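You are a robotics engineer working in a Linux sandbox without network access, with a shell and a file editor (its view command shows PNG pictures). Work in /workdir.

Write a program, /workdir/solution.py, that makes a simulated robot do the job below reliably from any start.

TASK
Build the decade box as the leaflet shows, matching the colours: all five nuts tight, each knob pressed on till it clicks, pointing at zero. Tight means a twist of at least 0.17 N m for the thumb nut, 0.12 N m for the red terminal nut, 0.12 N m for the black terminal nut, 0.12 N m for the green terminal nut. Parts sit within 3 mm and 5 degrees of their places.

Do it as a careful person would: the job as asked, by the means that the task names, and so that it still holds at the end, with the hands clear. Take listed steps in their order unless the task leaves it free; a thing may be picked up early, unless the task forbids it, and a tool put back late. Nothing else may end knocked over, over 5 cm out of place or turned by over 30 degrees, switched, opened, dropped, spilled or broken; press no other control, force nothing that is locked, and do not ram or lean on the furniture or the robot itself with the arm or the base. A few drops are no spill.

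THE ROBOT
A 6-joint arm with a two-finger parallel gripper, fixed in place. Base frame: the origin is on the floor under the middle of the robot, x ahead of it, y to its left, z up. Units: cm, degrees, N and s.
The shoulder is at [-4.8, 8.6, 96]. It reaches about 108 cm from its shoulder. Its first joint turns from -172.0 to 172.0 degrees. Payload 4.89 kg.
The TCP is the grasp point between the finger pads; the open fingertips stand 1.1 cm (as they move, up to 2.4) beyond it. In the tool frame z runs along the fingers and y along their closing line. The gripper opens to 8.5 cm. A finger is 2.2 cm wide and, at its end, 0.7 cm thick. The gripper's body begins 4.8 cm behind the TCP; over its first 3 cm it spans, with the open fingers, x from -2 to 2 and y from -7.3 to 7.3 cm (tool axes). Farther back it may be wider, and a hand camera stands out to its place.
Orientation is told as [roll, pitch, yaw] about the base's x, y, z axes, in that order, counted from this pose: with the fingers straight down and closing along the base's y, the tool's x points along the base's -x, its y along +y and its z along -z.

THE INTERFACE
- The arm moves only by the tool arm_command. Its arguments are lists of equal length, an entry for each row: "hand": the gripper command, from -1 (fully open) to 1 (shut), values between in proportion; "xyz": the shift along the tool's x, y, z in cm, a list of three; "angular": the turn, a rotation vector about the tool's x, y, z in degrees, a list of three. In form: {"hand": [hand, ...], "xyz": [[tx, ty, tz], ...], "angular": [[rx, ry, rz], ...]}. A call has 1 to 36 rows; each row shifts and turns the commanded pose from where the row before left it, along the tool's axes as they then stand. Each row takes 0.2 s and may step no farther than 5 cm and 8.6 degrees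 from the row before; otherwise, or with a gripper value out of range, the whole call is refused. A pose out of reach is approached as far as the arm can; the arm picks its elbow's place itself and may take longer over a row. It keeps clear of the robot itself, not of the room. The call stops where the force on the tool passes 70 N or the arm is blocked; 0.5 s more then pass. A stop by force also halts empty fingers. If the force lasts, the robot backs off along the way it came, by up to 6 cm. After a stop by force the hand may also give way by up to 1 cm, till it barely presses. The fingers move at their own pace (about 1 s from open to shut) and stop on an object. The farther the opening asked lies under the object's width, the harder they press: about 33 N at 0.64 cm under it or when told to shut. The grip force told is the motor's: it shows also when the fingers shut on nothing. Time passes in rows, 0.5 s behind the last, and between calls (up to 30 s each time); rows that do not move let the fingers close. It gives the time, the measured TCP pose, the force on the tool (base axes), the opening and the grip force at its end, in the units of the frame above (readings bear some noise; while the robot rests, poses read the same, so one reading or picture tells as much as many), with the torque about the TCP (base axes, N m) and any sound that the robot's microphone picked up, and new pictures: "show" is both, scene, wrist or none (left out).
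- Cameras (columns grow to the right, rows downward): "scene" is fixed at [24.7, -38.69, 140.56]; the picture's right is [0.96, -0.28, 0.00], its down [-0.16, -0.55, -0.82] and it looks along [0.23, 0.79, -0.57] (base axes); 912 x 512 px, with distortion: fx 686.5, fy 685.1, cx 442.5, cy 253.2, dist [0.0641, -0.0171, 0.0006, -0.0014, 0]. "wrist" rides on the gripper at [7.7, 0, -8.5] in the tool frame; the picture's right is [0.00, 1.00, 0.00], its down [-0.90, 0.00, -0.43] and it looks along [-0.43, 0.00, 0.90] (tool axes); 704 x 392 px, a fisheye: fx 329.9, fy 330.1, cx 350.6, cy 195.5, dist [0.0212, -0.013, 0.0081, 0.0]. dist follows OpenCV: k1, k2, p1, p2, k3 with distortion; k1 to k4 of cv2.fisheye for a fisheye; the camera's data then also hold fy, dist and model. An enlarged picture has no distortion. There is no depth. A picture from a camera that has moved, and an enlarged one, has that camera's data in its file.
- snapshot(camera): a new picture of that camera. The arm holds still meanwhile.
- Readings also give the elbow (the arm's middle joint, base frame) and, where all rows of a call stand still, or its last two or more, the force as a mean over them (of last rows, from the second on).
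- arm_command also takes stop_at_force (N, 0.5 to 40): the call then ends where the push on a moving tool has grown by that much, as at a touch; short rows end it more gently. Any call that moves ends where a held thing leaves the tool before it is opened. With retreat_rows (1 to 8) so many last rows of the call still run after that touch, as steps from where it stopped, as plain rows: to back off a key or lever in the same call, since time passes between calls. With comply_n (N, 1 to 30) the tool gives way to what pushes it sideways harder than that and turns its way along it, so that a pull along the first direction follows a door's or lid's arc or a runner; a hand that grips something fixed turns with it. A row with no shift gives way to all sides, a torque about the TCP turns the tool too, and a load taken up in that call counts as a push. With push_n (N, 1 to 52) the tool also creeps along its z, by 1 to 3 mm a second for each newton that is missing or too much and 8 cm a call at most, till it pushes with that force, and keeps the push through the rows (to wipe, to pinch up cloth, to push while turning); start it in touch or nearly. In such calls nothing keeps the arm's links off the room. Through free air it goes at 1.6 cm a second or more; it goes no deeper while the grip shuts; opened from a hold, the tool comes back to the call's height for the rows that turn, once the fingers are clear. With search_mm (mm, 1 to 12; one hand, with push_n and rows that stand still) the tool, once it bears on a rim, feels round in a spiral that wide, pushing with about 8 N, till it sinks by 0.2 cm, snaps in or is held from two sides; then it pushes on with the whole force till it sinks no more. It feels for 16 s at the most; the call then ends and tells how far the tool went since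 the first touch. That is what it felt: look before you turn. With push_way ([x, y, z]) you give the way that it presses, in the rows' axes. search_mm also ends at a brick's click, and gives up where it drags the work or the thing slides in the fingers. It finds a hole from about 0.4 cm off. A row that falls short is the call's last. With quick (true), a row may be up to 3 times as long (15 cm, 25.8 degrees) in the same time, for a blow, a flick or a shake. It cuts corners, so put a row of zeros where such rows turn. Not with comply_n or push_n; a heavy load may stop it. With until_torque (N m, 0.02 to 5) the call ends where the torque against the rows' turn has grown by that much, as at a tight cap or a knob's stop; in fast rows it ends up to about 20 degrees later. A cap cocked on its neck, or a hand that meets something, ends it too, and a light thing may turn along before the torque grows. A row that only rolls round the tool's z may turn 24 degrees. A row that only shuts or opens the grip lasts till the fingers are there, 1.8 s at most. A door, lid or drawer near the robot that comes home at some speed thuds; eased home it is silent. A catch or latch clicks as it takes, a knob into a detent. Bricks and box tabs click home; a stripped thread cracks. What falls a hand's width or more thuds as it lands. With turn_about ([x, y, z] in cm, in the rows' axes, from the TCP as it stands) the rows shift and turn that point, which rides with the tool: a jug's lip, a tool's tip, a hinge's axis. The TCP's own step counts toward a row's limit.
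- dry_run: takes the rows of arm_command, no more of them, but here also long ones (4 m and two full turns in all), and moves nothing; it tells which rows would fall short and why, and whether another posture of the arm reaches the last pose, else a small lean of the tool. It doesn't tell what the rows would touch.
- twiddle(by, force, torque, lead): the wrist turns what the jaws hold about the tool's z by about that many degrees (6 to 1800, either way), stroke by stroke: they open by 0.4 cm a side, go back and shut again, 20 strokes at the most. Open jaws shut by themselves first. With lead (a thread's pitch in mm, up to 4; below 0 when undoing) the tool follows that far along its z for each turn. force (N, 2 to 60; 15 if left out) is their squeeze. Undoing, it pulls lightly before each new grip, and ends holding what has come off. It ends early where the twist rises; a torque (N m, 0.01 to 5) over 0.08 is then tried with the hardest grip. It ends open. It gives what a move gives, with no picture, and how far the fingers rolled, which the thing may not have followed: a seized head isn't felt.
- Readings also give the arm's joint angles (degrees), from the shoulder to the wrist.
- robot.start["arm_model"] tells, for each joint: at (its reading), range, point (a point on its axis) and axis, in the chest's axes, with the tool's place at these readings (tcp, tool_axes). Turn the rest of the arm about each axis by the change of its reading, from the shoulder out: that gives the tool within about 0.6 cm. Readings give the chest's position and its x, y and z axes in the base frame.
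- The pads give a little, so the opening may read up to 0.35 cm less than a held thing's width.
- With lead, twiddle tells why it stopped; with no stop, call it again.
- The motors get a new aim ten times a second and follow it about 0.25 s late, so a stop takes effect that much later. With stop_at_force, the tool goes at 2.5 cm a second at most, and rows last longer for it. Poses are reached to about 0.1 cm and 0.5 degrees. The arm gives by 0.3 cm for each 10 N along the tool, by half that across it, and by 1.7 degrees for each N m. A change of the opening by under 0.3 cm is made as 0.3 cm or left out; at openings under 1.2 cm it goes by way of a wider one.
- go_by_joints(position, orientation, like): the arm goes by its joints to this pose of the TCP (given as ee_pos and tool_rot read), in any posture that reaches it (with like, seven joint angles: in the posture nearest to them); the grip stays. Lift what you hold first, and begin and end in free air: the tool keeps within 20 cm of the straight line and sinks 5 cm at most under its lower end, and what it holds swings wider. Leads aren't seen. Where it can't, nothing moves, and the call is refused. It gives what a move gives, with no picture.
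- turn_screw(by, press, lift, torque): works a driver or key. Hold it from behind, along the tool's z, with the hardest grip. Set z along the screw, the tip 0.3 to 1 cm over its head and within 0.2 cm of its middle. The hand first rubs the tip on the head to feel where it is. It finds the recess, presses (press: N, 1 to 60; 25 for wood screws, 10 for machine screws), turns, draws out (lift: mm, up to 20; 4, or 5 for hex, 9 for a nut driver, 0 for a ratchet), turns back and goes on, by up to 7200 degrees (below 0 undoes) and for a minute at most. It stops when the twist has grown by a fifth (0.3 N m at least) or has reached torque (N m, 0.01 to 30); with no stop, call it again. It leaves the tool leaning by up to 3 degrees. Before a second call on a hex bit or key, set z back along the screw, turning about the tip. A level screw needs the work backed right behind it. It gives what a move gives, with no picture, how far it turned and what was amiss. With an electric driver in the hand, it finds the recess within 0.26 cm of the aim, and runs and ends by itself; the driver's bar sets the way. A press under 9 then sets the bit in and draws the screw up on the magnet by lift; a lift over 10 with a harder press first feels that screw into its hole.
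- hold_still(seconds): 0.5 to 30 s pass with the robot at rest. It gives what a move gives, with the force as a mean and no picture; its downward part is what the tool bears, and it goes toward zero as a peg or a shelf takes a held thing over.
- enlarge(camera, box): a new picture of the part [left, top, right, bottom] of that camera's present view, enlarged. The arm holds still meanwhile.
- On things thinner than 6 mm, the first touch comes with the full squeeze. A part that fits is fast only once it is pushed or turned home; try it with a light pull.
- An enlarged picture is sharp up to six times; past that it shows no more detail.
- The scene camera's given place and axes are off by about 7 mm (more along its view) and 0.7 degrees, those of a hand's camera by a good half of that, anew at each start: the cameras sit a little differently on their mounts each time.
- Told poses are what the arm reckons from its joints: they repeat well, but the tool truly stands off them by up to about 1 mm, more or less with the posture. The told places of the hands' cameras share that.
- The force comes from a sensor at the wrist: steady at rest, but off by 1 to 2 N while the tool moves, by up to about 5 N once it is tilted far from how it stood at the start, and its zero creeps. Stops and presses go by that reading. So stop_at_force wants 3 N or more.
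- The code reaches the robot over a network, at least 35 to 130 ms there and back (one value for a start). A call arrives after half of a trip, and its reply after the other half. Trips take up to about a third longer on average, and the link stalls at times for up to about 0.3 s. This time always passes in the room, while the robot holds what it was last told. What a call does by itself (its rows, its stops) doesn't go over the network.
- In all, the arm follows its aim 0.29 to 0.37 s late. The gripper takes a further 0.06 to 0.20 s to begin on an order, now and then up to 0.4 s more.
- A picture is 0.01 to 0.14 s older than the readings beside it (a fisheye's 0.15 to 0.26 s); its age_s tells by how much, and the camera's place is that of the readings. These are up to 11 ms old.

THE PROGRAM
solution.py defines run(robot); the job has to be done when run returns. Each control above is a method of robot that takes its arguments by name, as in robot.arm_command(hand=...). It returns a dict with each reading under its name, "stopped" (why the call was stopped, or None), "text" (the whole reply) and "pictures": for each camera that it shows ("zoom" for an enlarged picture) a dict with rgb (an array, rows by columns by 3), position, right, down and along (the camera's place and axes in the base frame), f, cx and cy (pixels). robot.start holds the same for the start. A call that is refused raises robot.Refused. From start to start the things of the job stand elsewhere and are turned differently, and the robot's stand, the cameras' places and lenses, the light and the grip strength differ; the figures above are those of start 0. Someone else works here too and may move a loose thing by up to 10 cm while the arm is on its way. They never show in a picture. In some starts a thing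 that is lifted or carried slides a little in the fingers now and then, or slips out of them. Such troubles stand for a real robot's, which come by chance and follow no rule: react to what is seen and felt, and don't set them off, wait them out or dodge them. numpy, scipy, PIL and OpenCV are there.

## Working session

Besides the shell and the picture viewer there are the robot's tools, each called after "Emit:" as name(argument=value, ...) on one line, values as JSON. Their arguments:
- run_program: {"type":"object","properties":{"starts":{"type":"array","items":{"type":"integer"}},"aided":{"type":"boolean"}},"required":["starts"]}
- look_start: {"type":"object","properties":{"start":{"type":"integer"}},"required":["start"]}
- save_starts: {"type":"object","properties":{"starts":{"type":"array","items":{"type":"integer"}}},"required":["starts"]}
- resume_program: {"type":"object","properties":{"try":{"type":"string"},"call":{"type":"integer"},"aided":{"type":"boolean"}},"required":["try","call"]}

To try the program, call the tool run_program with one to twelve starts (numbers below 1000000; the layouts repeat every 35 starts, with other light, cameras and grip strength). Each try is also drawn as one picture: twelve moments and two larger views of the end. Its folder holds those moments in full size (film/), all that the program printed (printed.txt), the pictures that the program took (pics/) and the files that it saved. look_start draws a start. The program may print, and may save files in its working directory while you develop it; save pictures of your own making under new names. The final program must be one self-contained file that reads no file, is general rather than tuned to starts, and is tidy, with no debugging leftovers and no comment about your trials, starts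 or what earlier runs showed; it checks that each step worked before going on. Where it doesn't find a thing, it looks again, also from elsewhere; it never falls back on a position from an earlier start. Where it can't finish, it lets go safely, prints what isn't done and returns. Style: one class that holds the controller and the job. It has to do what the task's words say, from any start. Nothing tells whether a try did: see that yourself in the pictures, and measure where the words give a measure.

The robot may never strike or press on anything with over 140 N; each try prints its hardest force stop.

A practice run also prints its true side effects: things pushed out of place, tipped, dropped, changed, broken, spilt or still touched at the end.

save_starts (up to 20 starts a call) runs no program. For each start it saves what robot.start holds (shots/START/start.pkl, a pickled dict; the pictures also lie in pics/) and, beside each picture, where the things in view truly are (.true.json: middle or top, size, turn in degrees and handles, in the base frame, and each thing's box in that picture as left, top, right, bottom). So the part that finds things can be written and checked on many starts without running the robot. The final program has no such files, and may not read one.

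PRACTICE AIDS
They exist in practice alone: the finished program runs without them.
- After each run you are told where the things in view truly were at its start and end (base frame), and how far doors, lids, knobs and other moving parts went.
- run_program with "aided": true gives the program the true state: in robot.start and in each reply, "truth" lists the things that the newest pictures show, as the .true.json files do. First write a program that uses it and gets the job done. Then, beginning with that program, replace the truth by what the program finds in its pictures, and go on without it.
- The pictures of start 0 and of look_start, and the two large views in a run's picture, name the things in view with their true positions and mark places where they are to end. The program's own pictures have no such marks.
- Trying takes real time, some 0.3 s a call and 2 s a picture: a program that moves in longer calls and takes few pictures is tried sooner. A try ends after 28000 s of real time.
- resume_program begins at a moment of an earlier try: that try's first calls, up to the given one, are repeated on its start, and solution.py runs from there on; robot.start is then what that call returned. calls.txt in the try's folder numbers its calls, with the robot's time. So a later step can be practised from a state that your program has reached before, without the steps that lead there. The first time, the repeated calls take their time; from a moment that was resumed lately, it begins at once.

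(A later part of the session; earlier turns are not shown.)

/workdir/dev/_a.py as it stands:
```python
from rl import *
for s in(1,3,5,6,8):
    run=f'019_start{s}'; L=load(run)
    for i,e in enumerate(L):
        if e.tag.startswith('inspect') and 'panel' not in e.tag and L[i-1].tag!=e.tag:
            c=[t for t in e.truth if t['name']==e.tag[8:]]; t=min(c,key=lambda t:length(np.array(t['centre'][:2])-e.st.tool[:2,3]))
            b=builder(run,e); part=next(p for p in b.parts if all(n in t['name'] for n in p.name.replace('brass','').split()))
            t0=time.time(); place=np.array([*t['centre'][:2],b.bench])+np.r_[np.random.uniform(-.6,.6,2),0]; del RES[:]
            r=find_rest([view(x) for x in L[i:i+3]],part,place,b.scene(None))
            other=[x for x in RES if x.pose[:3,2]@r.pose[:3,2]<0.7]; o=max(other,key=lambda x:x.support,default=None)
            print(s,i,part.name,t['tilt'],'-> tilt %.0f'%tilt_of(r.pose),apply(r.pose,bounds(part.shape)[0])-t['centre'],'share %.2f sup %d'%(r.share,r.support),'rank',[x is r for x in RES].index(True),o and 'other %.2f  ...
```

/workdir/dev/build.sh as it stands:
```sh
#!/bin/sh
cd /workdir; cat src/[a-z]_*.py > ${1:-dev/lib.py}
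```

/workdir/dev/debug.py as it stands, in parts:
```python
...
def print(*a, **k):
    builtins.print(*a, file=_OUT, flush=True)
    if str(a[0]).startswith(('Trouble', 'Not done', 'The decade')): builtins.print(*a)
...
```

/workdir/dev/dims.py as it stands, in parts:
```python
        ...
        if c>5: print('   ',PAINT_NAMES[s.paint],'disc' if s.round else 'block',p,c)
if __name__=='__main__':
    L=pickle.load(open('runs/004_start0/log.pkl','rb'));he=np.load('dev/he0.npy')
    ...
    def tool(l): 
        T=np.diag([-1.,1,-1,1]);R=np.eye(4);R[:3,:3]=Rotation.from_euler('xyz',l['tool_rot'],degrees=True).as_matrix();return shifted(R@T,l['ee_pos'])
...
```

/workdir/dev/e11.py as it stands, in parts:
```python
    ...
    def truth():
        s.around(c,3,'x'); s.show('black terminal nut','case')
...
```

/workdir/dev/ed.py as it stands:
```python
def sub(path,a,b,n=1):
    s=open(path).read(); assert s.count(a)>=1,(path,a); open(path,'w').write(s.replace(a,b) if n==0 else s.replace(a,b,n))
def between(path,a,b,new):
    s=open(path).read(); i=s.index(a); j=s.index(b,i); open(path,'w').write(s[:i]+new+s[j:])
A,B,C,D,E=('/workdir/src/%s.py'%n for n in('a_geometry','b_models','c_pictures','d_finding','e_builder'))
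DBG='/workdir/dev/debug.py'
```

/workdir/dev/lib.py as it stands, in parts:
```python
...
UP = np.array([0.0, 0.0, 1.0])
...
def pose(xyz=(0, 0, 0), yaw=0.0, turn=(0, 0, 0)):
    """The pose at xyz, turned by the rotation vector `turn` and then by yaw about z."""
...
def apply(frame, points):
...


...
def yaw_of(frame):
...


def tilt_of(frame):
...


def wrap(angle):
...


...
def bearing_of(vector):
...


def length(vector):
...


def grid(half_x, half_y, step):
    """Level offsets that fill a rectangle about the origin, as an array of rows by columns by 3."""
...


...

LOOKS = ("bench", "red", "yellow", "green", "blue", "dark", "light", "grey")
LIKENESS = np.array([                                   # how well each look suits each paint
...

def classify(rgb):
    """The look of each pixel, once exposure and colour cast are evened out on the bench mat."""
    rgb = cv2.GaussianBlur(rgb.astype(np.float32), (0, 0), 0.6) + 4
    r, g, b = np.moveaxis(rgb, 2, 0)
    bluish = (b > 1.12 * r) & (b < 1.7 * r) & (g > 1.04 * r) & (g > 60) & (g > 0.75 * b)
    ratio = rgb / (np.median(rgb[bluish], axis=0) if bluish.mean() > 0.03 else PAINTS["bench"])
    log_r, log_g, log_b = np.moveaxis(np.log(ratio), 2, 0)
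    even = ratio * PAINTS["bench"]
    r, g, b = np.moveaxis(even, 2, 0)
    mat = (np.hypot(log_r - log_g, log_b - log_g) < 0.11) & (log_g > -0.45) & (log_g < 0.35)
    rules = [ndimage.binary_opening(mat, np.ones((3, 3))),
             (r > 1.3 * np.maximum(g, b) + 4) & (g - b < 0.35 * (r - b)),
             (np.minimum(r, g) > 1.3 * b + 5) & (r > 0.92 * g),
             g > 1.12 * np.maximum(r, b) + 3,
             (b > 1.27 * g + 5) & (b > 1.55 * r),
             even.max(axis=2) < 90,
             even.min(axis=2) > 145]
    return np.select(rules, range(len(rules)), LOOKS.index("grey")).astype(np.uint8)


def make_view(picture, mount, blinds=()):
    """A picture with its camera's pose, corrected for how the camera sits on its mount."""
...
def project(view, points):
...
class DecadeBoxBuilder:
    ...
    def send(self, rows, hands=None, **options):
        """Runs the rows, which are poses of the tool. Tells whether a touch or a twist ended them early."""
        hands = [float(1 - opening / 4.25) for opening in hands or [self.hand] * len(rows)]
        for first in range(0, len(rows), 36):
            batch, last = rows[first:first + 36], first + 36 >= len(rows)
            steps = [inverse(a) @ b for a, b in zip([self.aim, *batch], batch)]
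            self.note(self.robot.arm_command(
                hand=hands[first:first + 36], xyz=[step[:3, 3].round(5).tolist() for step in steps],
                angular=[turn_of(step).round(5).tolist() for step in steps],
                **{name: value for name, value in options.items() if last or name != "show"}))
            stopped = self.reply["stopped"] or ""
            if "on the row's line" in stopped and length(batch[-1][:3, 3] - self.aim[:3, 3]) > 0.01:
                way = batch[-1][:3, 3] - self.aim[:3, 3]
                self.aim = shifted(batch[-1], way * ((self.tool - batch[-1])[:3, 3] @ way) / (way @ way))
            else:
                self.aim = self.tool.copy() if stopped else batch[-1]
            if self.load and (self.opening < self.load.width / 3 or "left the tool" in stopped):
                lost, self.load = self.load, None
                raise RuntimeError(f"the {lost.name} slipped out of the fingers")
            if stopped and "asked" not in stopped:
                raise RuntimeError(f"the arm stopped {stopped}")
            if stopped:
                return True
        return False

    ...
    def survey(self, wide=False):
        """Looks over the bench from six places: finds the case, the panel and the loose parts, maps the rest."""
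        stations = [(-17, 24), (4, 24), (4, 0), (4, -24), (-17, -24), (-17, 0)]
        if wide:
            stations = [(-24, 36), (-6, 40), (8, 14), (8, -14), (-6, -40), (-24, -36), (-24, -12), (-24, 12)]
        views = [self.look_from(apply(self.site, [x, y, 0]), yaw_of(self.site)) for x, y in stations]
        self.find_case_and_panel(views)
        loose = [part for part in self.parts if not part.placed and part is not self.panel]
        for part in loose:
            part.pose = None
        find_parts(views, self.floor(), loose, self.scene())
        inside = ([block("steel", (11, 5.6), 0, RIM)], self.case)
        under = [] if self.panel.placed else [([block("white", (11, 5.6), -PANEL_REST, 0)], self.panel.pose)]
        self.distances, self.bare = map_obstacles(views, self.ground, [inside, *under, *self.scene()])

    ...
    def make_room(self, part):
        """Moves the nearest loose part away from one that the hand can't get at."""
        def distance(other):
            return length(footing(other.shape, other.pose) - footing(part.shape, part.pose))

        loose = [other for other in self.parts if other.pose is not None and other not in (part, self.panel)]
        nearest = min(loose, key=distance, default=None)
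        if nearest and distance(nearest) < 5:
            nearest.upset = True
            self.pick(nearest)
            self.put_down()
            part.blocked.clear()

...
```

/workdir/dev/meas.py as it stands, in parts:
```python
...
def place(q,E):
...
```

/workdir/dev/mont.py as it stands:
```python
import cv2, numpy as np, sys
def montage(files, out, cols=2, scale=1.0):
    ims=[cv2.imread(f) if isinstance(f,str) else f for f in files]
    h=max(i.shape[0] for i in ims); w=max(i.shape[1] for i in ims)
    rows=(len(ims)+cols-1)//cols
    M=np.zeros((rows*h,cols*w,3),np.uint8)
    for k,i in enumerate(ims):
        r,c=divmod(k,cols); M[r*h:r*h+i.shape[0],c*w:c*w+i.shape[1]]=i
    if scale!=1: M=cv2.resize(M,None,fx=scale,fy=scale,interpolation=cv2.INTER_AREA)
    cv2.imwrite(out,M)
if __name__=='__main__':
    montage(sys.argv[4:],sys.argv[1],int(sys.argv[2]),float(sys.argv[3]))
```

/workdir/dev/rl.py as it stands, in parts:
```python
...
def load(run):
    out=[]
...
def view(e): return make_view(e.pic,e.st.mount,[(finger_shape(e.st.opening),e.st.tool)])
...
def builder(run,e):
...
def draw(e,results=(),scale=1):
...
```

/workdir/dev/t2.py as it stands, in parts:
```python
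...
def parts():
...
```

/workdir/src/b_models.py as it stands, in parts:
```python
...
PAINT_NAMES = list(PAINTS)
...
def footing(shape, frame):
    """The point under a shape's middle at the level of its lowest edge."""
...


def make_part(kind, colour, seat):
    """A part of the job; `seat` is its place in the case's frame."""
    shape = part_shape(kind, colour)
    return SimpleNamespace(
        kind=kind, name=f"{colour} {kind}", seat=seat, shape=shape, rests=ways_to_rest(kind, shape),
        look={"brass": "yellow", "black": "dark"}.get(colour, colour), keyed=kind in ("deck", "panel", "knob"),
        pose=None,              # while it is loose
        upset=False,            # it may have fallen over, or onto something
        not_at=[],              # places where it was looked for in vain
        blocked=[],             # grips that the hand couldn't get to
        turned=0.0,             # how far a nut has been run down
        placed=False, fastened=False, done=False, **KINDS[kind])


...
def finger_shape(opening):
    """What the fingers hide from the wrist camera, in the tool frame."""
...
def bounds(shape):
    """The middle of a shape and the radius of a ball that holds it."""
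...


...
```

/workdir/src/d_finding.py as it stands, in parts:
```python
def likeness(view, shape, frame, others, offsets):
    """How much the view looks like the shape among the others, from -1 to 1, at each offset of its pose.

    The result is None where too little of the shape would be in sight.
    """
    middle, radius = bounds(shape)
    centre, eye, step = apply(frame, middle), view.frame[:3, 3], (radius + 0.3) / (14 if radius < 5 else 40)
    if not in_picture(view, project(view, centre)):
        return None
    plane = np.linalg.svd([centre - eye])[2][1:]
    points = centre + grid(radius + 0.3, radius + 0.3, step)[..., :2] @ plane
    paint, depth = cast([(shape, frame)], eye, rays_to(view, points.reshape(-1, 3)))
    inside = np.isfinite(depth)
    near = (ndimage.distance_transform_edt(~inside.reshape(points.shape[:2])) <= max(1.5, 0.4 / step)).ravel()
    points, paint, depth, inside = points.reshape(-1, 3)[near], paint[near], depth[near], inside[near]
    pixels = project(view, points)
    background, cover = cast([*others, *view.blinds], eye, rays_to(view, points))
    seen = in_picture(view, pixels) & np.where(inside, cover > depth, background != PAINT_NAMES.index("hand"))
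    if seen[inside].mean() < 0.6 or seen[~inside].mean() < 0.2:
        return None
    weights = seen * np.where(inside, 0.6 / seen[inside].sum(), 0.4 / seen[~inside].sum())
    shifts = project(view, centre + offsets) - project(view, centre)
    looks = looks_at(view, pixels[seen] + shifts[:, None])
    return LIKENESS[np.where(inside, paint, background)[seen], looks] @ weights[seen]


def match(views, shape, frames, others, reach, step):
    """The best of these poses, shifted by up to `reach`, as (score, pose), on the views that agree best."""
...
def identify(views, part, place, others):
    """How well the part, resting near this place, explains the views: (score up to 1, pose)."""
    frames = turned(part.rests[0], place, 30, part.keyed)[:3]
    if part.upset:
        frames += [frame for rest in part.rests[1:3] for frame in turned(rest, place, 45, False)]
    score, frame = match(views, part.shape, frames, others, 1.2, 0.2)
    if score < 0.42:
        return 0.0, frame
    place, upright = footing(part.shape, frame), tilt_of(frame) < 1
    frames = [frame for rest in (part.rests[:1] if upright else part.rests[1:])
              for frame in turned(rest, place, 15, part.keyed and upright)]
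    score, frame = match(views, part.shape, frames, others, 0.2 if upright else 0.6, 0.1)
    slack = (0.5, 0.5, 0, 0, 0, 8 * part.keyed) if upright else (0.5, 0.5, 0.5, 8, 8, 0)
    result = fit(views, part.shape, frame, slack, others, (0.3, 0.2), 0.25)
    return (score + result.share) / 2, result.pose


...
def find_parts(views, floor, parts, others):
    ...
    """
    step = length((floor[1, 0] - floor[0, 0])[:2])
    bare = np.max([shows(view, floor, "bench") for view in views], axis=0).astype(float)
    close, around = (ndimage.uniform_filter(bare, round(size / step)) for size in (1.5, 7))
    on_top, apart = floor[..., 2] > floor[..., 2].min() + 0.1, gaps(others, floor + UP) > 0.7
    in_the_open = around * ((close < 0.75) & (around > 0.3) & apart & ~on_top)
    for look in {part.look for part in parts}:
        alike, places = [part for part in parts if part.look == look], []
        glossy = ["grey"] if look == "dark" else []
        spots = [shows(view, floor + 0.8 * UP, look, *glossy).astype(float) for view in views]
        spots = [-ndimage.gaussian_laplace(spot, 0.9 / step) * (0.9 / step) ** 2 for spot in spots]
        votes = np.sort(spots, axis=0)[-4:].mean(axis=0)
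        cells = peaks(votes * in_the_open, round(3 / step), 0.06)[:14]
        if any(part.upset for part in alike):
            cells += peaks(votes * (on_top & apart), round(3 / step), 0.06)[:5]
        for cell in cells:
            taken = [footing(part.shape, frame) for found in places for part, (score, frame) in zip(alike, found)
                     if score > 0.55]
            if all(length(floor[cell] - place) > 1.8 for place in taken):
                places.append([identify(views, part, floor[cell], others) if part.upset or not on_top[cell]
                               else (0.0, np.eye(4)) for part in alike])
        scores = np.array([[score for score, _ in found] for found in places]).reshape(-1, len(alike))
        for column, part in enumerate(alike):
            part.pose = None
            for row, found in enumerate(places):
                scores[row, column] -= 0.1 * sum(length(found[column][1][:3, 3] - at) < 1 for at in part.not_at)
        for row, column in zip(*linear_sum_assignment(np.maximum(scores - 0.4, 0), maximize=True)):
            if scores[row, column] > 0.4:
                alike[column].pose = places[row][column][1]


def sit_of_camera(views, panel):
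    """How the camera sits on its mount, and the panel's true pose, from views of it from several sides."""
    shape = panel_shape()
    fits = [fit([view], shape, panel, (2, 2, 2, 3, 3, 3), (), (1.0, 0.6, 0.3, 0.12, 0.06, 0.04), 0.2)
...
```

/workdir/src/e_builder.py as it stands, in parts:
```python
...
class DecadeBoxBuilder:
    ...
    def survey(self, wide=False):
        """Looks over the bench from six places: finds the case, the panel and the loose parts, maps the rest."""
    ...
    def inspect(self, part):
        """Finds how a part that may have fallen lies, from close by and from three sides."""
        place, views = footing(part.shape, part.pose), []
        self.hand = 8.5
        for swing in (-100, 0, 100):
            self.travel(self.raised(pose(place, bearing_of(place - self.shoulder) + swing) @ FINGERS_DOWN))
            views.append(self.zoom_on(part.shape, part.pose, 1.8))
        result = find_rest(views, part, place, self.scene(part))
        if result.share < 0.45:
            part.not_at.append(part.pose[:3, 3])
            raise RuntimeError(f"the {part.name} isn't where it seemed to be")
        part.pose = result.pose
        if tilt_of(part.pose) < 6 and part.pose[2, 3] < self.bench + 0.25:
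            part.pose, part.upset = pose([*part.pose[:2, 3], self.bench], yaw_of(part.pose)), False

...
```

```bash
cd /workdir && cat > dev/_e.py <<'EOF'
from ed import *
sub(E,"if other.pose is not None and other not in (part, self.panel)]","if other.pose is not None and other is not part\n                 and other is not self.panel]")
EOF
cd dev && python3 _e.py && cd .. && dev/build.sh && sed -i "s/'other %.2f %d'/'other %.2f %.0f'/" dev/_a.py && cat >> dev/_a.py <<'EOF'
            if part.kind=='deck' and t['tilt']>1: IM=globals().get('IM',[])+[cv2.resize(draw(L[i+k],[SimpleNamespace(pose=r.pose,edges=r.edges[k:k+1])]),(280,280),interpolation=cv2.INTER_AREA) for k in range(3)]
cv2.imwrite('/tmp/a.png',np.hstack([np.vstack(IM[i:i+3]) for i in range(0,len(IM),3)]))
EOF
python3 dev/_a.py | tail -27
```

```text
1 13 yellow deck 0 -> tilt 0 [-0.036 -0.03  -0.121] share 0.85 sup 361 rank 0 other 0.27 -189 2.9s
1 18 blue deck 92 -> tilt 90 [ 0.054 -0.393 -0.311] share 0.66 sup 126 rank 1 other 0.20 -241 3.5s
1 23 red knob 0 -> tilt 0 [ 0.054 -0.    -0.038] share 0.92 sup 319 rank 0 other 0.35 -84 2.2s
1 27 brass thumb nut 90 -> tilt 90 [-0.025 -0.012 -0.015] share 0.71 sup 116 rank 0 other 0.37 -71 1.7s
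1 31 green collar 0 -> tilt 1 [-0.028 -0.04  -0.083] share 0.90 sup 166 rank 0 other 0.31 -70 1.6s
1 35 green terminal nut 180 -> tilt 179 [-0.021 -0.003 -0.034] share 0.70 sup 164 rank 0 other 0.49 -3 1.5s
1 39 red terminal nut 90 -> tilt 90 [-0.045 -0.007  0.002] share 0.87 sup 245 rank 2 other 0.51 6 1.5s
3 13 red deck 92 -> tilt 91 [ 0.082 -0.136  0.062] share 0.49 sup -12 rank 1 other 0.19 -250 2.8sTraceback (most recent call last):
  File "/workdir/dev/_a.py", line 11, in <module>
    print(s,i,part.name,t['tilt'],'-> tilt %.0f'%tilt_of(r.pose),apply(r.pose,bounds(part.shape)[0])-t['centre'],'share %.2f sup %d'%(r.share,r.support),'rank',[x is r for x in RES].index(True),o and 'other %.2f %.0f'%(o.share,o.support),'%.1fs'%(time.time()-t0))
                                                                                                                 ~~~~~~~~~~~~~~~~~~~^~~~~~~~~~~~~~~~~~~~
OverflowError: cannot convert float infinity to integer
```

View /tmp/a.png

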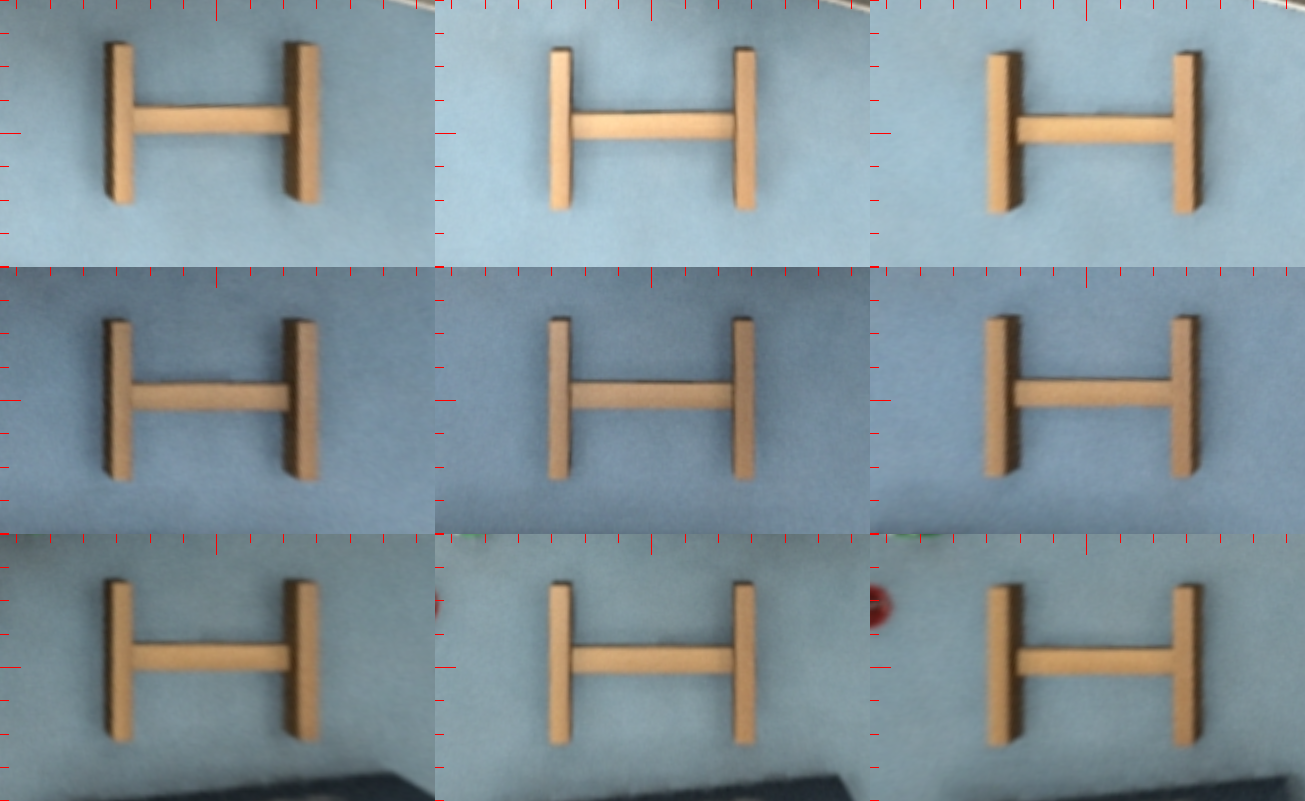

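```bash
cd /workdir && sed -i "s/sup %d'/sup %.0f'/" dev/_a.py && python3 dev/_a.py | tail -27
```

```text
3 13 red deck 92 -> tilt 91 [ 0.083 -0.136  0.061] share 0.49 sup -12 rank 1 None 2.9s
3 18 blue deck 0 -> tilt 0 [-0.245  0.05   0.024] share 0.00 sup -inf rank 0 other 0.00 -inf 0.4s
3 23 red knob 0 -> tilt 0 [-0.038 -0.05  -0.166] share 0.75 sup 196 rank 0 other 0.33 -100 2.3s
3 27 brass thumb nut 0 -> tilt 0 [-0.005 -0.106 -0.135] share 0.81 sup 177 rank 0 other 0.52 13 1.5s
3 31 black collar 180 -> tilt 1 [-0.005 -0.041 -0.108] share 0.61 sup 59 rank 0 other 0.43 -32 1.3s
3 35 black terminal nut 0 -> tilt 1 [ 0.022 -0.099 -0.092] share 0.65 sup 87 rank 0 other 0.39 -73 1.6s
3 39 red terminal nut 0 -> tilt 0 [ 0.013 -0.062 -0.09 ] share 0.61 sup 62 rank 0 other 0.35 -118 1.5s
5 13 red deck 92 -> tilt 91 [-0.112  0.038 -0.662] share 0.63 sup 82 rank 7 other 0.18 -188 3.4s
5 18 blue deck 92 -> tilt 91 [-0.038  0.154  0.103] share 0.50 sup -2 rank 4 other 0.17 -243 3.0s
5 23 yellow knob 0 -> tilt 1 [-0.001  0.015 -0.048] share 0.71 sup 138 rank 0 other 0.34 -77 3.0s
5 27 brass thumb nut 0 -> tilt 2 [ 0.014  0.069 -0.025] share 0.75 sup 147 rank 0 other 0.53 18 1.7s
5 31 black collar 0 -> tilt 1 [-0.055  0.062 -0.009] share 0.82 sup 170 rank 0 other 0.40 -45 1.8s
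5 35 black terminal nut 90 -> tilt 87 [0.026 0.066 0.008] share 0.63 sup 79 rank 0 other 0.35 -90 1.6s
5 39 green terminal nut 0 -> tilt 0 [-0.003  0.035  0.017] share 0.51 sup 4 rank 0 other 0.36 -116 1.6s
6 13 yellow deck 0 -> tilt 0 [-0.09  -0.059 -0.091] share 0.90 sup 407 rank 0 other 0.24 -227 2.9s
6 20 yellow knob 0 -> tilt 1 [ 0.02  -0.01  -0.008] share 0.71 sup 139 rank 1 other 0.34 -80 2.8s
6 24 brass thumb nut 90 -> tilt 89 [-0.045  0.018  0.039] share 0.81 sup 196 rank 0 other 0.42 -44 1.6s
6 28 black collar 0 -> tilt 0 [-0.044  0.005  0.021] share 0.75 sup 122 rank 0 other 0.36 -56 1.8s
6 32 red terminal nut 90 -> tilt 89 [-0.094  0.035  0.038] share 0.87 sup 256 rank 0 other 0.56 37 1.5s
6 36 black terminal nut 90 -> tilt 90 [-0.    -0.033  0.028] share 0.81 sup 194 rank 0 other 0.41 -54 1.5s
8 13 yellow deck 92 -> tilt 92 [ 0.045 -0.067 -0.109] share 0.77 sup 186 rank 0 None 3.1s
8 18 red deck 0 -> tilt 92 [ 0.424  0.579 -1.267] share 0.00 sup -10 rank 11 other 0.00 -12 0.6s
8 23 red knob 90 -> tilt 89 [ 0.044 -0.095 -0.136] share 0.88 sup 299 rank 0 other 0.47 -21 2.4s
8 27 brass thumb nut 90 -> tilt 89 [ 0.055 -0.079 -0.087] share 0.74 sup 151 rank 2 other 0.34 -93 1.5s
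8 31 red collar 0 -> tilt 0 [-0.025 -0.088 -0.134] share 0.94 sup 236 rank 0 other 0.35 -69 1.3s
8 35 red terminal nut 90 -> tilt 89 [ 0.052 -0.08  -0.098] share 0.82 sup 204 rank 1 other 0.48 -14 1.5s
8 39 black terminal nut 90 -> tilt 89 [-0.003 -0.035 -0.133] share 0.92 sup 257 rank 1 other 0.44 -41 1.5s
```

View /tmp/a.png

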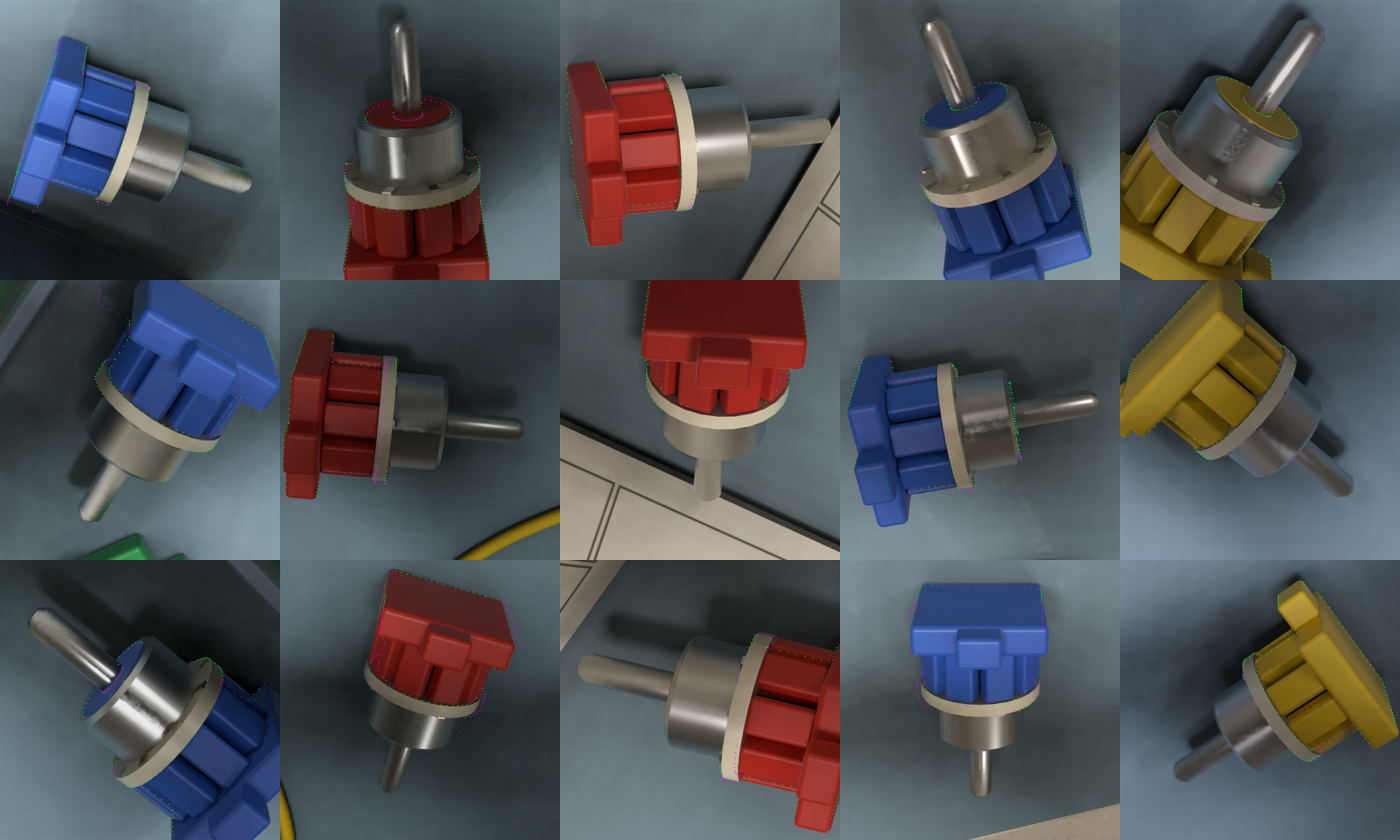

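```bash
cd /workdir && sed -i 's/if result.share < 0.45:/if result.share < 0.38:/' src/e_builder.py && dev/build.sh && cat > dev/t4.py <<'EOF'
# offline survey test against the truth: python3 dev/t4.py [upset]
from rl import *
import glob, multiprocessing as mp
def one(job):
    run,k,mode=job; L=load(run); firsts=[i for i,e in enumerate(L) if e.tag=='survey' and L[i-1].tag!='survey']
    if k>=len(firsts): return ''
    i=firsts[k]; e=L[i]; truth={}
    for x in L[i:i+6]:
        for t in x.truth or []: truth[(t['name'],round(t['centre'][0]),round(t['centre'][1]))]=t
    def true_of(p): return [t for t in truth.values() if all(n in t['name'] for n in p.name.replace('brass','').replace('white','').split())]
    b=builder(run,e)
    if b.site is None:
        e0=L[firsts[0]]; P=e0.st.parts[4][1]; outward=yaw_of(P)+90; outward+=180*(abs(wrap(outward-bearing_of(P[:3,3]-b.shoulder)))>90)
        b.site=pose([*P[:2,3],b.bench],outward)@pose([12,0,0]); b.ground=apply(b.site,grid(42,58,0.5))
    if b.rest is None: b.rest=L[firsts[0]].st.parts[4][1]
    for p in b.parts: p.upset=mode=='all' or (mode=='fallen' and any(t['tilt']>1 for t in true_of(p)))
    n=0
    while i+n<len(L) and L[i+n].tag=='survey': n+=1
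    it=iter(L[i:i+n]); b.look_from=lambda *a: view(next(it)); t0=time.time()
    try: b.survey(wide=n==8)
    except RuntimeError as x: return f'{run} {k} FAIL {x}'
    out=f'{run} {k} %.0fs'%(time.time()-t0); worst=0
    for p in b.parts:
        c=true_of(p)
        if p.placed: continue
        if p.pose is None: out+=f' | {p.name} NONE'; continue
        if not c: continue
        m=apply(p.pose,bounds(p.shape)[0]*UP); t=min(c,key=lambda t:length(m[:2]-t['centre'][:2])); d=length(m[:2]-t['centre'][:2])
        if d>0.8 or abs(t['tilt']-tilt_of(p.pose))>20: out+=f" | {p.name} d {d:.1f} tilt {tilt_of(p.pose):.0f}/{t['tilt']}"
    return out
if __name__=='__main__':
    mode=sys.argv[1]; jobs=[(r[5:],int(k),mode) for k in sys.argv[2].split(',') for a in sys.argv[3:] for r in sorted(glob.glob('runs/'+a))]
    for s in mp.Pool(4).imap(one,jobs):
        if s: print(s,flush=True)
EOF
nproc; export OMP_NUM_THREADS=1; python3 dev/t4.py none 0 '018*' '019*'; echo; python3 dev/t4.py fallen 1 '019*' 018_start10; python3 dev/t4.py fallen 2 018_start2
```

```text
2
018_start0 0 25s
018_start1 0 24s
018_start10 0 28s
018_start15 0 25s
018_start16 0 25s
018_start19 0 29s
018_start2 0 27s
018_start3 0 27s | blue deck NONE
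018_start4 0 26s
018_start5 0 29s
018_start6 0 28s
018_start7 0 26s
019_start1 0 23s
019_start3 0 26s
019_start5 0 28s
019_start6 0 26s
019_start8 0 17s
019_start9 0 13s

019_start1 1 49s | blue deck NONE | green terminal nut d 76.3 tilt 87/180
019_start3 1 41s | blue deck NONE | black collar d 0.0 tilt 0/180
019_start5 1 43s | blue deck NONE | black terminal nut d 9.7 tilt 98/90 | yellow knob NONE
019_start6 1 49s | brass thumb nut d 0.1 tilt 0/90
019_start8 1 33s
018_start10 1 19s
018_start2 2 8s | red terminal nut d 66.5 tilt 83/90
```

```bash
cd /workdir && cat > dev/_a.py <<'EOF'
from rl import *
import t4
_id=lib.identify; _m=lib.match; M=[]
def m(*a):
    r=_m(*a); M.append(r[0]); return r
lib.match=m
def idn(views,part,place,others):
    del M[:]; r=_id(views,part,place,others)
    if part.name in WANT and M[0]>0.3: print('   ',part.name,place.round(1),np.round(M,2),'%.2f'%r[0],r[1][:3,3].round(1),'tilt %.0f'%tilt_of(r[1]))
    return r
lib.identify=idn
for job,WANT in((('018_start3',0,'none'),['blue deck']),(('019_start1',1,'fallen'),['blue deck','green terminal nut']),(('019_start5',1,'fallen'),['blue deck','black terminal nut','yellow knob']),(('018_start2',2,'fallen'),['red terminal nut'])):
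    print(t4.one(job))
EOF
python3 dev/_a.py
```

```text
    blue deck [60.7 71.4 74. ] [0.44 0.44] 0.31 [61.4 72.2 74.1] tilt 0
    blue deck [38.7 56.4 74. ] [0.38] 0.00 [38.5 57.6 74. ] tilt 0
    blue deck [38.4 59.9 74. ] [0.37] 0.00 [38.6 58.7 74. ] tilt 0
018_start3 0 13s | blue deck NONE
    green terminal nut [67. 14. 74.] [0.47 0.46] 0.43 [67.2 13.8 76. ] tilt 175
    green terminal nut [80.6 52.2 74. ] [0.33] 0.00 [80.4 52.4 74. ] tilt 0
    green terminal nut [65.8 85.3 74. ] [0.56 0.57] 0.51 [67.  85.8 74.3] tilt 88
    green terminal nut [66.  89.9 74. ] [0.56 0.56] 0.52 [67.  90.4 74.4] tilt 87
    green terminal nut [74.1 22.9 74. ] [0.44 0.5 ] 0.48 [75.3 22.9 74.2] tilt 83
    green terminal nut [55.3 60.2 74. ] [0.33] 0.00 [56.5 60.2 74.9] tilt 90
    green terminal nut [76.3 29.  74.7] [0.71 0.73] 0.45 [77.5 29.2 75.4] tilt 93
    green terminal nut [77.7 45.3 74.7] [0.67 0.67] 0.41 [77.4 45.3 74.7] tilt 0
    green terminal nut [76.4 42.5 74.7] [0.72 0.72] 0.47 [76.5 42.8 74.7] tilt 0
    green terminal nut [72.9 45.  74.7] [0.82 0.81] 0.44 [74.  45.5 75.3] tilt 90
    green terminal nut [76.3 38.4 74.7] [0.82 0.81] 0.45 [77.  38.6 75.3] tilt 92
    blue deck [68.3 60.3 74. ] [0.43 0.43] 0.30 [68.6 61.4 74.1] tilt 0
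    blue deck [75.  50.7 74. ] [0.42] 0.00 [74.3 49.6 75.5] tilt 92
    blue deck [77.6 29.7 74.7] [0.33] 0.00 [80.  29.7 76.2] tilt 92
    blue deck [77.2 28.3 74.7] [0.31] 0.00 [78.8 26.2 76.2] tilt 92
    blue deck [51.  31.3 75.6] [0.6 0.6] 0.34 [50.9 31.6 75.7] tilt 0
    blue deck [50.9 28.7 75.6] [0.59 0.6 ] 0.34 [50.5 28.9 75.7] tilt 0
019_start1 1 23s | blue deck NONE | green terminal nut d 76.3 tilt 87/180
    yellow knob [76.8 37.  74. ] [0.42 0.43] 0.42 [76.6 37.2 74.1] tilt 0
    yellow knob [69.8 36.7 74. ] [0.37] 0.00 [70.  36.7 74. ] tilt 0
    yellow knob [60.1 80.8 74. ] [0.42 0.44] 0.32 [60.  81.4 74.1] tilt 0
    yellow knob [60.4 85.8 74. ] [0.33] 0.00 [60.4 86.  74. ] tilt 0
    yellow knob [71.9 33.8 74. ] [0.36] 0.00 [72.5 33.6 74. ] tilt 0
    yellow knob [68.4 65.2 74. ] [0.42] 0.00 [69.2 64.8 74. ] tilt 0
    black terminal nut [72.9 33.4 74. ] [0.58 0.65] 0.58 [71.6 34.  74.8] tilt 95
    black terminal nut [84.9 -6.6 74. ] [0.43 0.43] 0.35 [84.8 -6.6 74. ] tilt 0
    black terminal nut [64.3 -5.6 74. ] [0.44 0.45] 0.34 [65.7 -6.2 74.7] tilt 93
    black terminal nut [69.7 80.3 74. ] [0.48 0.48] 0.37 [69.8 80.4 74. ] tilt 0
    black terminal nut [76.7 48.1 74. ] [0.66 0.72] 0.71 [77.4 48.3 74.6] tilt 87
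    black terminal nut [65.7 39.  74. ] [0.68 0.75] 0.62 [65.3 41.1 74.8] tilt 98
    black terminal nut [61.6 60.3 74.7] [0.53 0.37] 0.31 [61.9 61.  74.7] tilt 0
    blue deck [54.1 72.  74. ] [0.46 0.45] 0.32 [54.3 73.1 74.1] tilt 0
    blue deck [45.  74.1 74. ] [0.39] 0.00 [44.8 74.3 74. ] tilt 0
    blue deck [71.9 44.3 74.7] [0.33] 0.00 [73.6 46.2 76.3] tilt 92
019_start5 1 20s | blue deck NONE | black terminal nut d 9.7 tilt 98/90 | yellow knob NONE
    red terminal nut [63.8 54.1 73.9] [0.4] 0.00 [62.9 54.6 74.8] tilt 90
    red terminal nut [60.5 75.6 73.9] [0.5  0.52] 0.49 [61.7 75.8 74.3] tilt 83
    red terminal nut [60.6 80.1 73.9] [0.51 0.51] 0.48 [61.7 80.5 74.4] tilt 84
    red terminal nut [50.9  9.2 73.9] [0.47 0.57] 0.46 [50.4 10.7 74.7] tilt 93
    red terminal nut [70.6 31.  78.5] [0.47 0.48] 0.29 [71.7 30.1 79. ] tilt 87
018_start2 2 8s | red terminal nut d 66.5 tilt 83/90
```

```bash
cd /workdir && cat > dev/_a.py <<'EOF'
from rl import *
pal=np.array([(145,134,112),(0,0,255),(0,255,255),(0,255,0),(255,0,0),(0,0,0),(255,255,255),(255,0,255)],np.uint8)
rows=[]
for run,k,c in(('018_start3',0,(38.4,57.9,75.5)),('019_start5',1,(69.3,64.5,74.9)),('019_start5',1,(43.2,74.5,75.4)),('019_start1',1,(76.9,50.6,75.4)),('019_start1',1,(67.6,14,75)),('018_start2',2,(50.7,10,74.9))):
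    L=load(run); i0=[i for i,e in enumerate(L) if e.tag=='survey' and L[i-1].tag!='survey'][k]; ims=[]
    for i in range(i0,i0+6):
        v=view(L[i]); px=project(v,np.array(c)); x,y=np.clip(px,(30,30),(673,361)).astype(int)
        ims+=[cv2.resize(a[y-30:y+30,x-30:x+30],None,fx=2,fy=2,interpolation=cv2.INTER_NEAREST) for a in(L[i].pic['rgb'][...,::-1].copy(),pal[v.looks])]
    rows.append(np.hstack(ims))
cv2.imwrite('/tmp/a.png',np.vstack(rows))
EOF
python3 dev/_a.py
```

```text
(no output)
```

View /tmp/a.png

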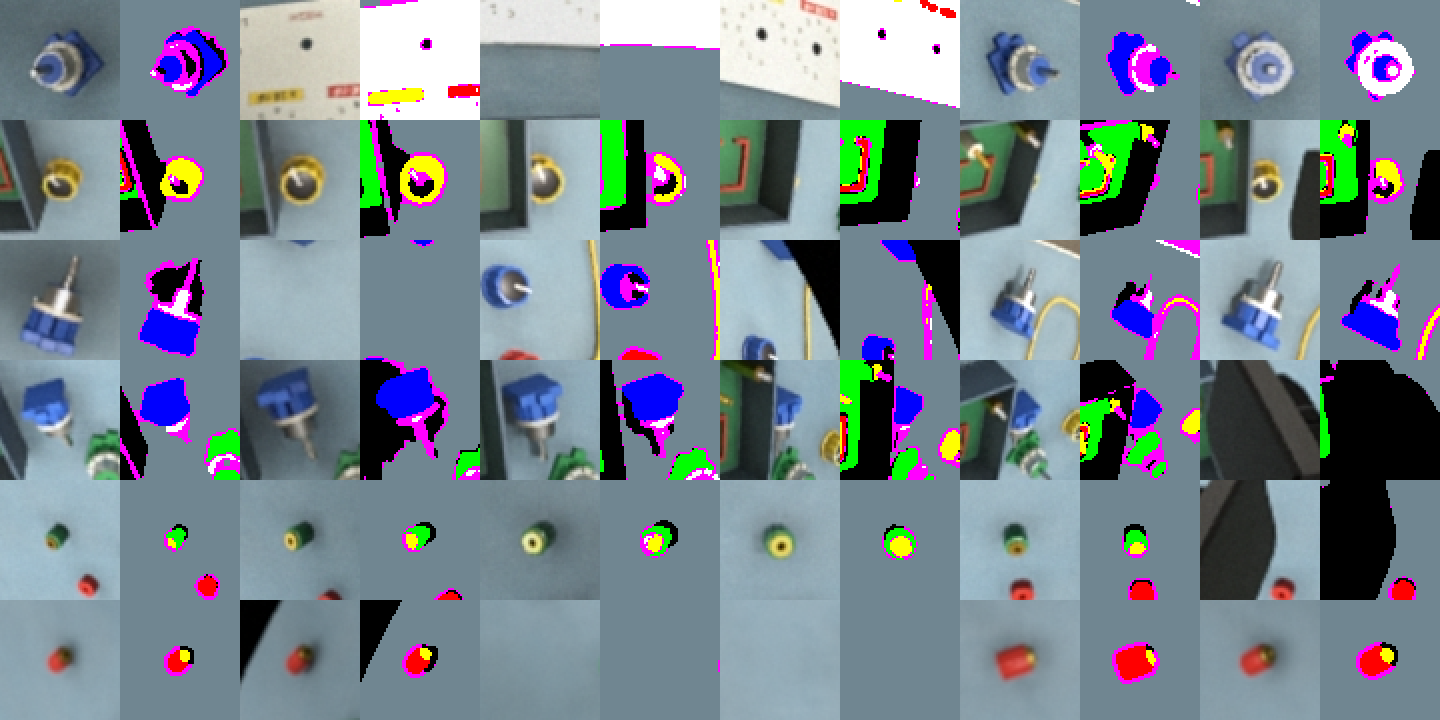

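```bash
cd /workdir && cat > dev/_e.py <<'EOF'
from ed import *
between(C,'LOOKS = (','def classify(','''LOOKS = ("bench", "red", "yellow", "green", "blue", "shade", "dark", "light", "grey")
LIKENESS = np.array([                                   # how well each look suits each paint
    [-1, 1, -1, -1, -1, -0.3, 0.1, 0, 0.1],             # red
    [-1, -1, 1, -1, -1, -0.3, 0.1, 0, 0.1],             # yellow
    [-1, -1, -1, 1, -1, -0.1, 0.1, 0, 0.1],             # green
    [-1, -1, -1, -1, 1, -0.1, 0.1, 0, 0.1],             # blue
    [-1, -1, 1, -1, -1, -0.3, 0.1, 0, 0.1],             # brass
    [-1, -0.5, -0.5, -0.5, -0.5, 0.2, 1, 0, 0.5],       # black
    [-0.3, 0, 0, 0, 0, 0.5, 1, -0.3, 0.3],              # hole
    [-1, -0.3, -0.3, -0.3, -0.3, -0.5, -0.5, 1, 0.5],   # white
    [-0.3, 0, 0, 0, 0, 0.3, 0.5, 0.8, 0.8],             # metal
    [-1, -1, -1, 1, -1, 0, 0.3, -0.5, 0.3],             # board
    [-0.3, -1, -1, -0.5, -0.5, 1, 1, -0.5, 0.3],        # steel
    [1, -1, -1, -1, -1, 0.6, -0.7, -0.5, 0]])           # bench


''')
sub(C,'''    mat = (np.hypot(log_r - log_g, log_b - log_g) < 0.11) & (log_g > -0.45) & (log_g < 0.35)
''','''    tint = np.hypot(log_r - log_g, log_b - log_g)
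    mat = (tint < 0.11) & (log_g > -0.45) & (log_g < 0.35)
''')
sub(C,'''             even.max(axis=2) < 90,
''','''             (tint < 0.13) & (log_g < -0.3),
             even.max(axis=2) < 90,
''')
sub(D,'''    return LIKENESS[np.where(inside, paint, background)[seen], looks] @ weights[seen]
''','''    behind = LIKENESS[background[seen], looks]
    evidence = LIKENESS[paint[seen], looks] - np.maximum(behind, 0) * np.isfinite(cover[seen])
    return np.where(inside[seen], evidence, behind) @ weights[seen]
''')
sub(D,'''    score, frame = match(views, part.shape, frames, others, 1.2, 0.2)
    if score < 0.42:''','''    coarse = 0.35 if part.kind == "deck" else 0.2
    score, frame = match(views, part.shape, frames, others, 6 * coarse, coarse)
    if score < 0.33:''')
sub(D,'0.2 if upright else 0.6, 0.1)','coarse if upright else 0.6, 0.1)')
sub(D,'''            part.pose = None
            for row, found in enumerate(places):
                scores[row, column] -= 0.1 * sum(length(found[column][1][:3, 3] - at) < 1 for at in part.not_at)
        for row, column in zip(*linear_sum_assignment(np.maximum(scores - 0.4, 0), maximize=True)):
            if scores[row, column] > 0.4:
                alike[column].pose = places[row][column][1]
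''','''            part.pose = None
            for row, found in enumerate(places):
                at = found[column][1][:3, 3]
                scores[row, column] -= 0.12 * sum(length(at - other) < 1.5 for other in part.not_at)
                scores[row, column] -= 0.3 if part.upset else 0.37
                if part.last_seen is not None:
                    scores[row, column] -= np.interp(length((at - part.last_seen)[:2]), [0, 11, 25], [0, 0.03, 0.15])
        for row, column in zip(*linear_sum_assignment(np.maximum(scores, 0), maximize=True)):
            if scores[row, column] > 0:
                alike[column].pose = places[row][column][1]
''')
sub(B,'''        not_at=[], ''','''        last_seen=None,         # where it last stood, or slipped out of the fingers
        not_at=[], ''')
sub(E,'''        for part in loose:
            part.pose = None
''','''        for part in loose:
            part.last_seen, part.pose = part.last_seen if part.pose is None else part.pose[:3, 3], None
''')
sub(E,'''                lost, self.load = self.load, None
''','''                lost, self.load = self.load, None
                lost.last_seen = self.tool[:3, 3]
''')
sub('/workdir/dev/t4.py',"    n=0\n","""    for p in b.parts:
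        prev=[x for x in L[:i] if x.tag=='measure_loose' and any(q[0]==p.name and q[1] is not None and length((q[1]-x.st.tool)[:2,3])<3 for q in x.st.parts)]
        if p.pose is None and prev: p.last_seen=prev[-1].st.tool[:3,3]
    S={}; _id=lib.identify
    def idn(views,part,place,others):
        r=_id(views,part,place,others); S.setdefault(id(part),[]).append(r); return r
    lib.identify=idn
    n=0
""")
sub('/workdir/dev/t4.py',"    return out\n","""    lib.identify=_id; sc=[]
    for p in b.parts:
        if p.pose is not None and id(p) in S:
            own=[s for s,f in S[id(p)] if f is p.pose][0]
            false=[s for s,f in S[id(p)] if all(q.pose is None or length(footing(q.shape,q.pose)-footing(p.shape,f))>1.8 for q in b.parts)]
            sc.append((own,max(false,default=0),p.name))
    return out+'  LOW %.2f %.2f %s'%min(sc)+'  MARGIN %.2f %.2f %s'%min(sc,key=lambda s:s[0]-s[1])
""")
sub('/workdir/dev/t4.py','mp.Pool(4)','mp.Pool(2)')
EOF
cd dev && python3 _e.py && cd .. && dev/build.sh && export OMP_NUM_THREADS=1; python3 dev/t4.py none 0 '018*' '019*'; echo; python3 dev/t4.py fallen 1 '019*' 018_start10; python3 dev/t4.py fallen 2 018_start2
```

```text
018_start0 0 13s  LOW 0.60 0.00 yellow knob  MARGIN 0.62 0.42 red collar
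018_start1 0 14s  LOW 0.44 0.00 yellow knob  MARGIN 0.55 0.44 green collar
018_start10 0 17s | black collar d 55.2 tilt 0/0  LOW 0.47 0.43 black collar  MARGIN 0.47 0.43 black collar
018_start15 0 16s  LOW 0.48 0.39 red collar  MARGIN 0.48 0.39 red collar
018_start16 0 16s  LOW 0.58 0.39 brass thumb nut  MARGIN 0.58 0.39 brass thumb nut
018_start19 0 17s  LOW 0.52 0.41 red collar  MARGIN 0.52 0.41 red collar
018_start2 0 16s  LOW 0.47 0.40 red collar  MARGIN 0.47 0.40 red collar
018_start3 0 16s  LOW 0.56 0.00 yellow knob  MARGIN 0.60 0.43 red collar
018_start4 0 16s  LOW 0.58 0.00 blue knob  MARGIN 0.59 0.41 red collar
018_start5 0 18s  LOW 0.56 0.36 brass thumb nut  MARGIN 0.56 0.36 brass thumb nut
018_start6 0 17s  LOW 0.59 0.00 yellow knob  MARGIN 0.60 0.38 brass thumb nut
018_start7 0 17s  LOW 0.60 0.30 yellow knob  MARGIN 0.62 0.43 red collar
019_start1 0 14s  LOW 0.50 0.00 blue deck  MARGIN 0.55 0.40 red collar
019_start3 0 15s  LOW 0.51 0.00 yellow knob  MARGIN 0.63 0.40 red collar
019_start5 0 17s  LOW 0.57 0.30 yellow knob  MARGIN 0.58 0.37 brass thumb nut
019_start6 0 16s  LOW 0.60 0.00 yellow knob  MARGIN 0.70 0.50 black collar
019_start8 0 15s  LOW 0.58 0.00 blue deck  MARGIN 0.64 0.47 green collar
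019_start9 0 14s  LOW 0.44 0.00 red knob  MARGIN 0.53 0.44 black collar

019_start1 1 25s  LOW 0.45 0.53 green terminal nut  MARGIN 0.45 0.53 green terminal nut
019_start3 1 23s | black collar d 0.0 tilt 0/180  LOW 0.57 0.00 yellow knob  MARGIN 0.61 0.43 black collar
019_start5 1 28s | black collar NONE  LOW 0.55 0.32 yellow knob  MARGIN 0.59 0.39 brass thumb nut
019_start6 1 29s  LOW 0.54 0.00 yellow knob  MARGIN 0.58 0.50 red terminal nut
019_start8 1 37s  LOW 0.56 0.00 blue knob  MARGIN 0.67 0.54 red terminal nut
018_start10 1 23s | black collar NONE  LOW 0.59 0.39 brass thumb nut  MARGIN 0.59 0.39 brass thumb nut
018_start2 2 9s  LOW 0.48 0.49 red terminal nut  MARGIN 0.48 0.49 red terminal nut
```

```bash
cd /workdir && cat > dev/_e.py <<'EOF'
from ed import *
sub(D,'glossy = ["grey"] if','glossy = ["grey", "shade"] if')
sub(D,'''    behind = LIKENESS[background[seen], looks]
''','''    if (paint[inside] == PAINT_NAMES.index("black")).mean() > 0.6:
        looks[looks == LOOKS.index("shade")] = LOOKS.index("dark")
    behind = LIKENESS[background[seen], looks]
''')
sub('/workdir/dev/t4.py',"    S={};","""    i0=firsts[0]
    if int(run[:3])<20:
        vs=[make_view(L[j].pic,np.eye(4),[(finger_shape(L[j].st.opening),L[j].st.tool)]) for j in [i0-4,i0-3,i0-2,i0-1,i0,i0+4]]
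        m,Q=sit_of_camera(vs,L[i0].st.parts[4][1])
        for x in L: x.st.mount=m
    S={};""")
EOF
cd dev && python3 _e.py && cd .. && dev/build.sh && export OMP_NUM_THREADS=1; python3 dev/t4.py none 0 '018*' '019*'; echo; python3 dev/t4.py fallen 1 '019*' 018_start10; python3 dev/t4.py fallen 2 018_start2
```

```text
018_start0 0 15s  LOW 0.61 0.00 yellow knob  MARGIN 0.61 0.44 red collar
018_start1 0 15s  LOW 0.55 0.37 brass thumb nut  MARGIN 0.57 0.43 red collar
018_start10 0 17s  LOW 0.61 0.41 brass thumb nut  MARGIN 0.75 0.60 black collar
018_start15 0 16s  LOW 0.48 0.39 red collar  MARGIN 0.48 0.39 red collar
018_start16 0 17s  LOW 0.58 0.40 brass thumb nut  MARGIN 0.58 0.40 brass thumb nut
018_start19 0 16s  LOW 0.51 0.43 red collar  MARGIN 0.51 0.43 red collar
018_start2 0 16s  LOW 0.45 0.41 red collar  MARGIN 0.45 0.41 red collar
018_start3 0 16s  LOW 0.58 0.00 yellow knob  MARGIN 0.60 0.42 red collar
018_start4 0 17s  LOW 0.61 0.41 brass thumb nut  MARGIN 0.61 0.41 brass thumb nut
018_start5 0 18s  LOW 0.58 0.37 brass thumb nut  MARGIN 0.58 0.37 brass thumb nut
018_start6 0 17s  LOW 0.61 0.00 yellow knob  MARGIN 0.63 0.40 red terminal nut
018_start7 0 18s  LOW 0.60 0.29 yellow knob  MARGIN 0.64 0.43 red collar
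019_start1 0 16s  LOW 0.54 0.35 brass thumb nut  MARGIN 0.60 0.42 red collar
019_start3 0 16s  LOW 0.50 0.00 yellow knob  MARGIN 0.65 0.40 red collar
019_start5 0 18s  LOW 0.60 0.39 brass thumb nut  MARGIN 0.60 0.39 brass thumb nut
019_start6 0 15s  LOW 0.61 0.00 yellow knob  MARGIN 0.80 0.57 black collar
019_start8 0 15s  LOW 0.61 0.00 blue knob  MARGIN 0.68 0.46 green collar
019_start9 0 16s  LOW 0.63 0.31 yellow knob  MARGIN 0.64 0.43 red collar

019_start1 1 27s  LOW 0.53 0.45 brass thumb nut  MARGIN 0.58 0.58 red terminal nut
019_start3 1 24s | black collar d 0.1 tilt 0/180  LOW 0.55 0.00 yellow knob  MARGIN 0.63 0.50 black collar
019_start5 1 29s | black collar NONE  LOW 0.55 0.32 yellow knob  MARGIN 0.60 0.39 brass thumb nut
019_start6 1 31s  LOW 0.55 0.24 yellow knob  MARGIN 0.58 0.50 red terminal nut
019_start8 1 38s  LOW 0.57 0.00 blue knob  MARGIN 0.68 0.56 red terminal nut
018_start10 1 24s  LOW 0.60 0.28 yellow knob  MARGIN 0.74 0.58 black collar
018_start2 2 9s  LOW 0.53 0.50 red terminal nut  MARGIN 0.53 0.50 red terminal nut
```

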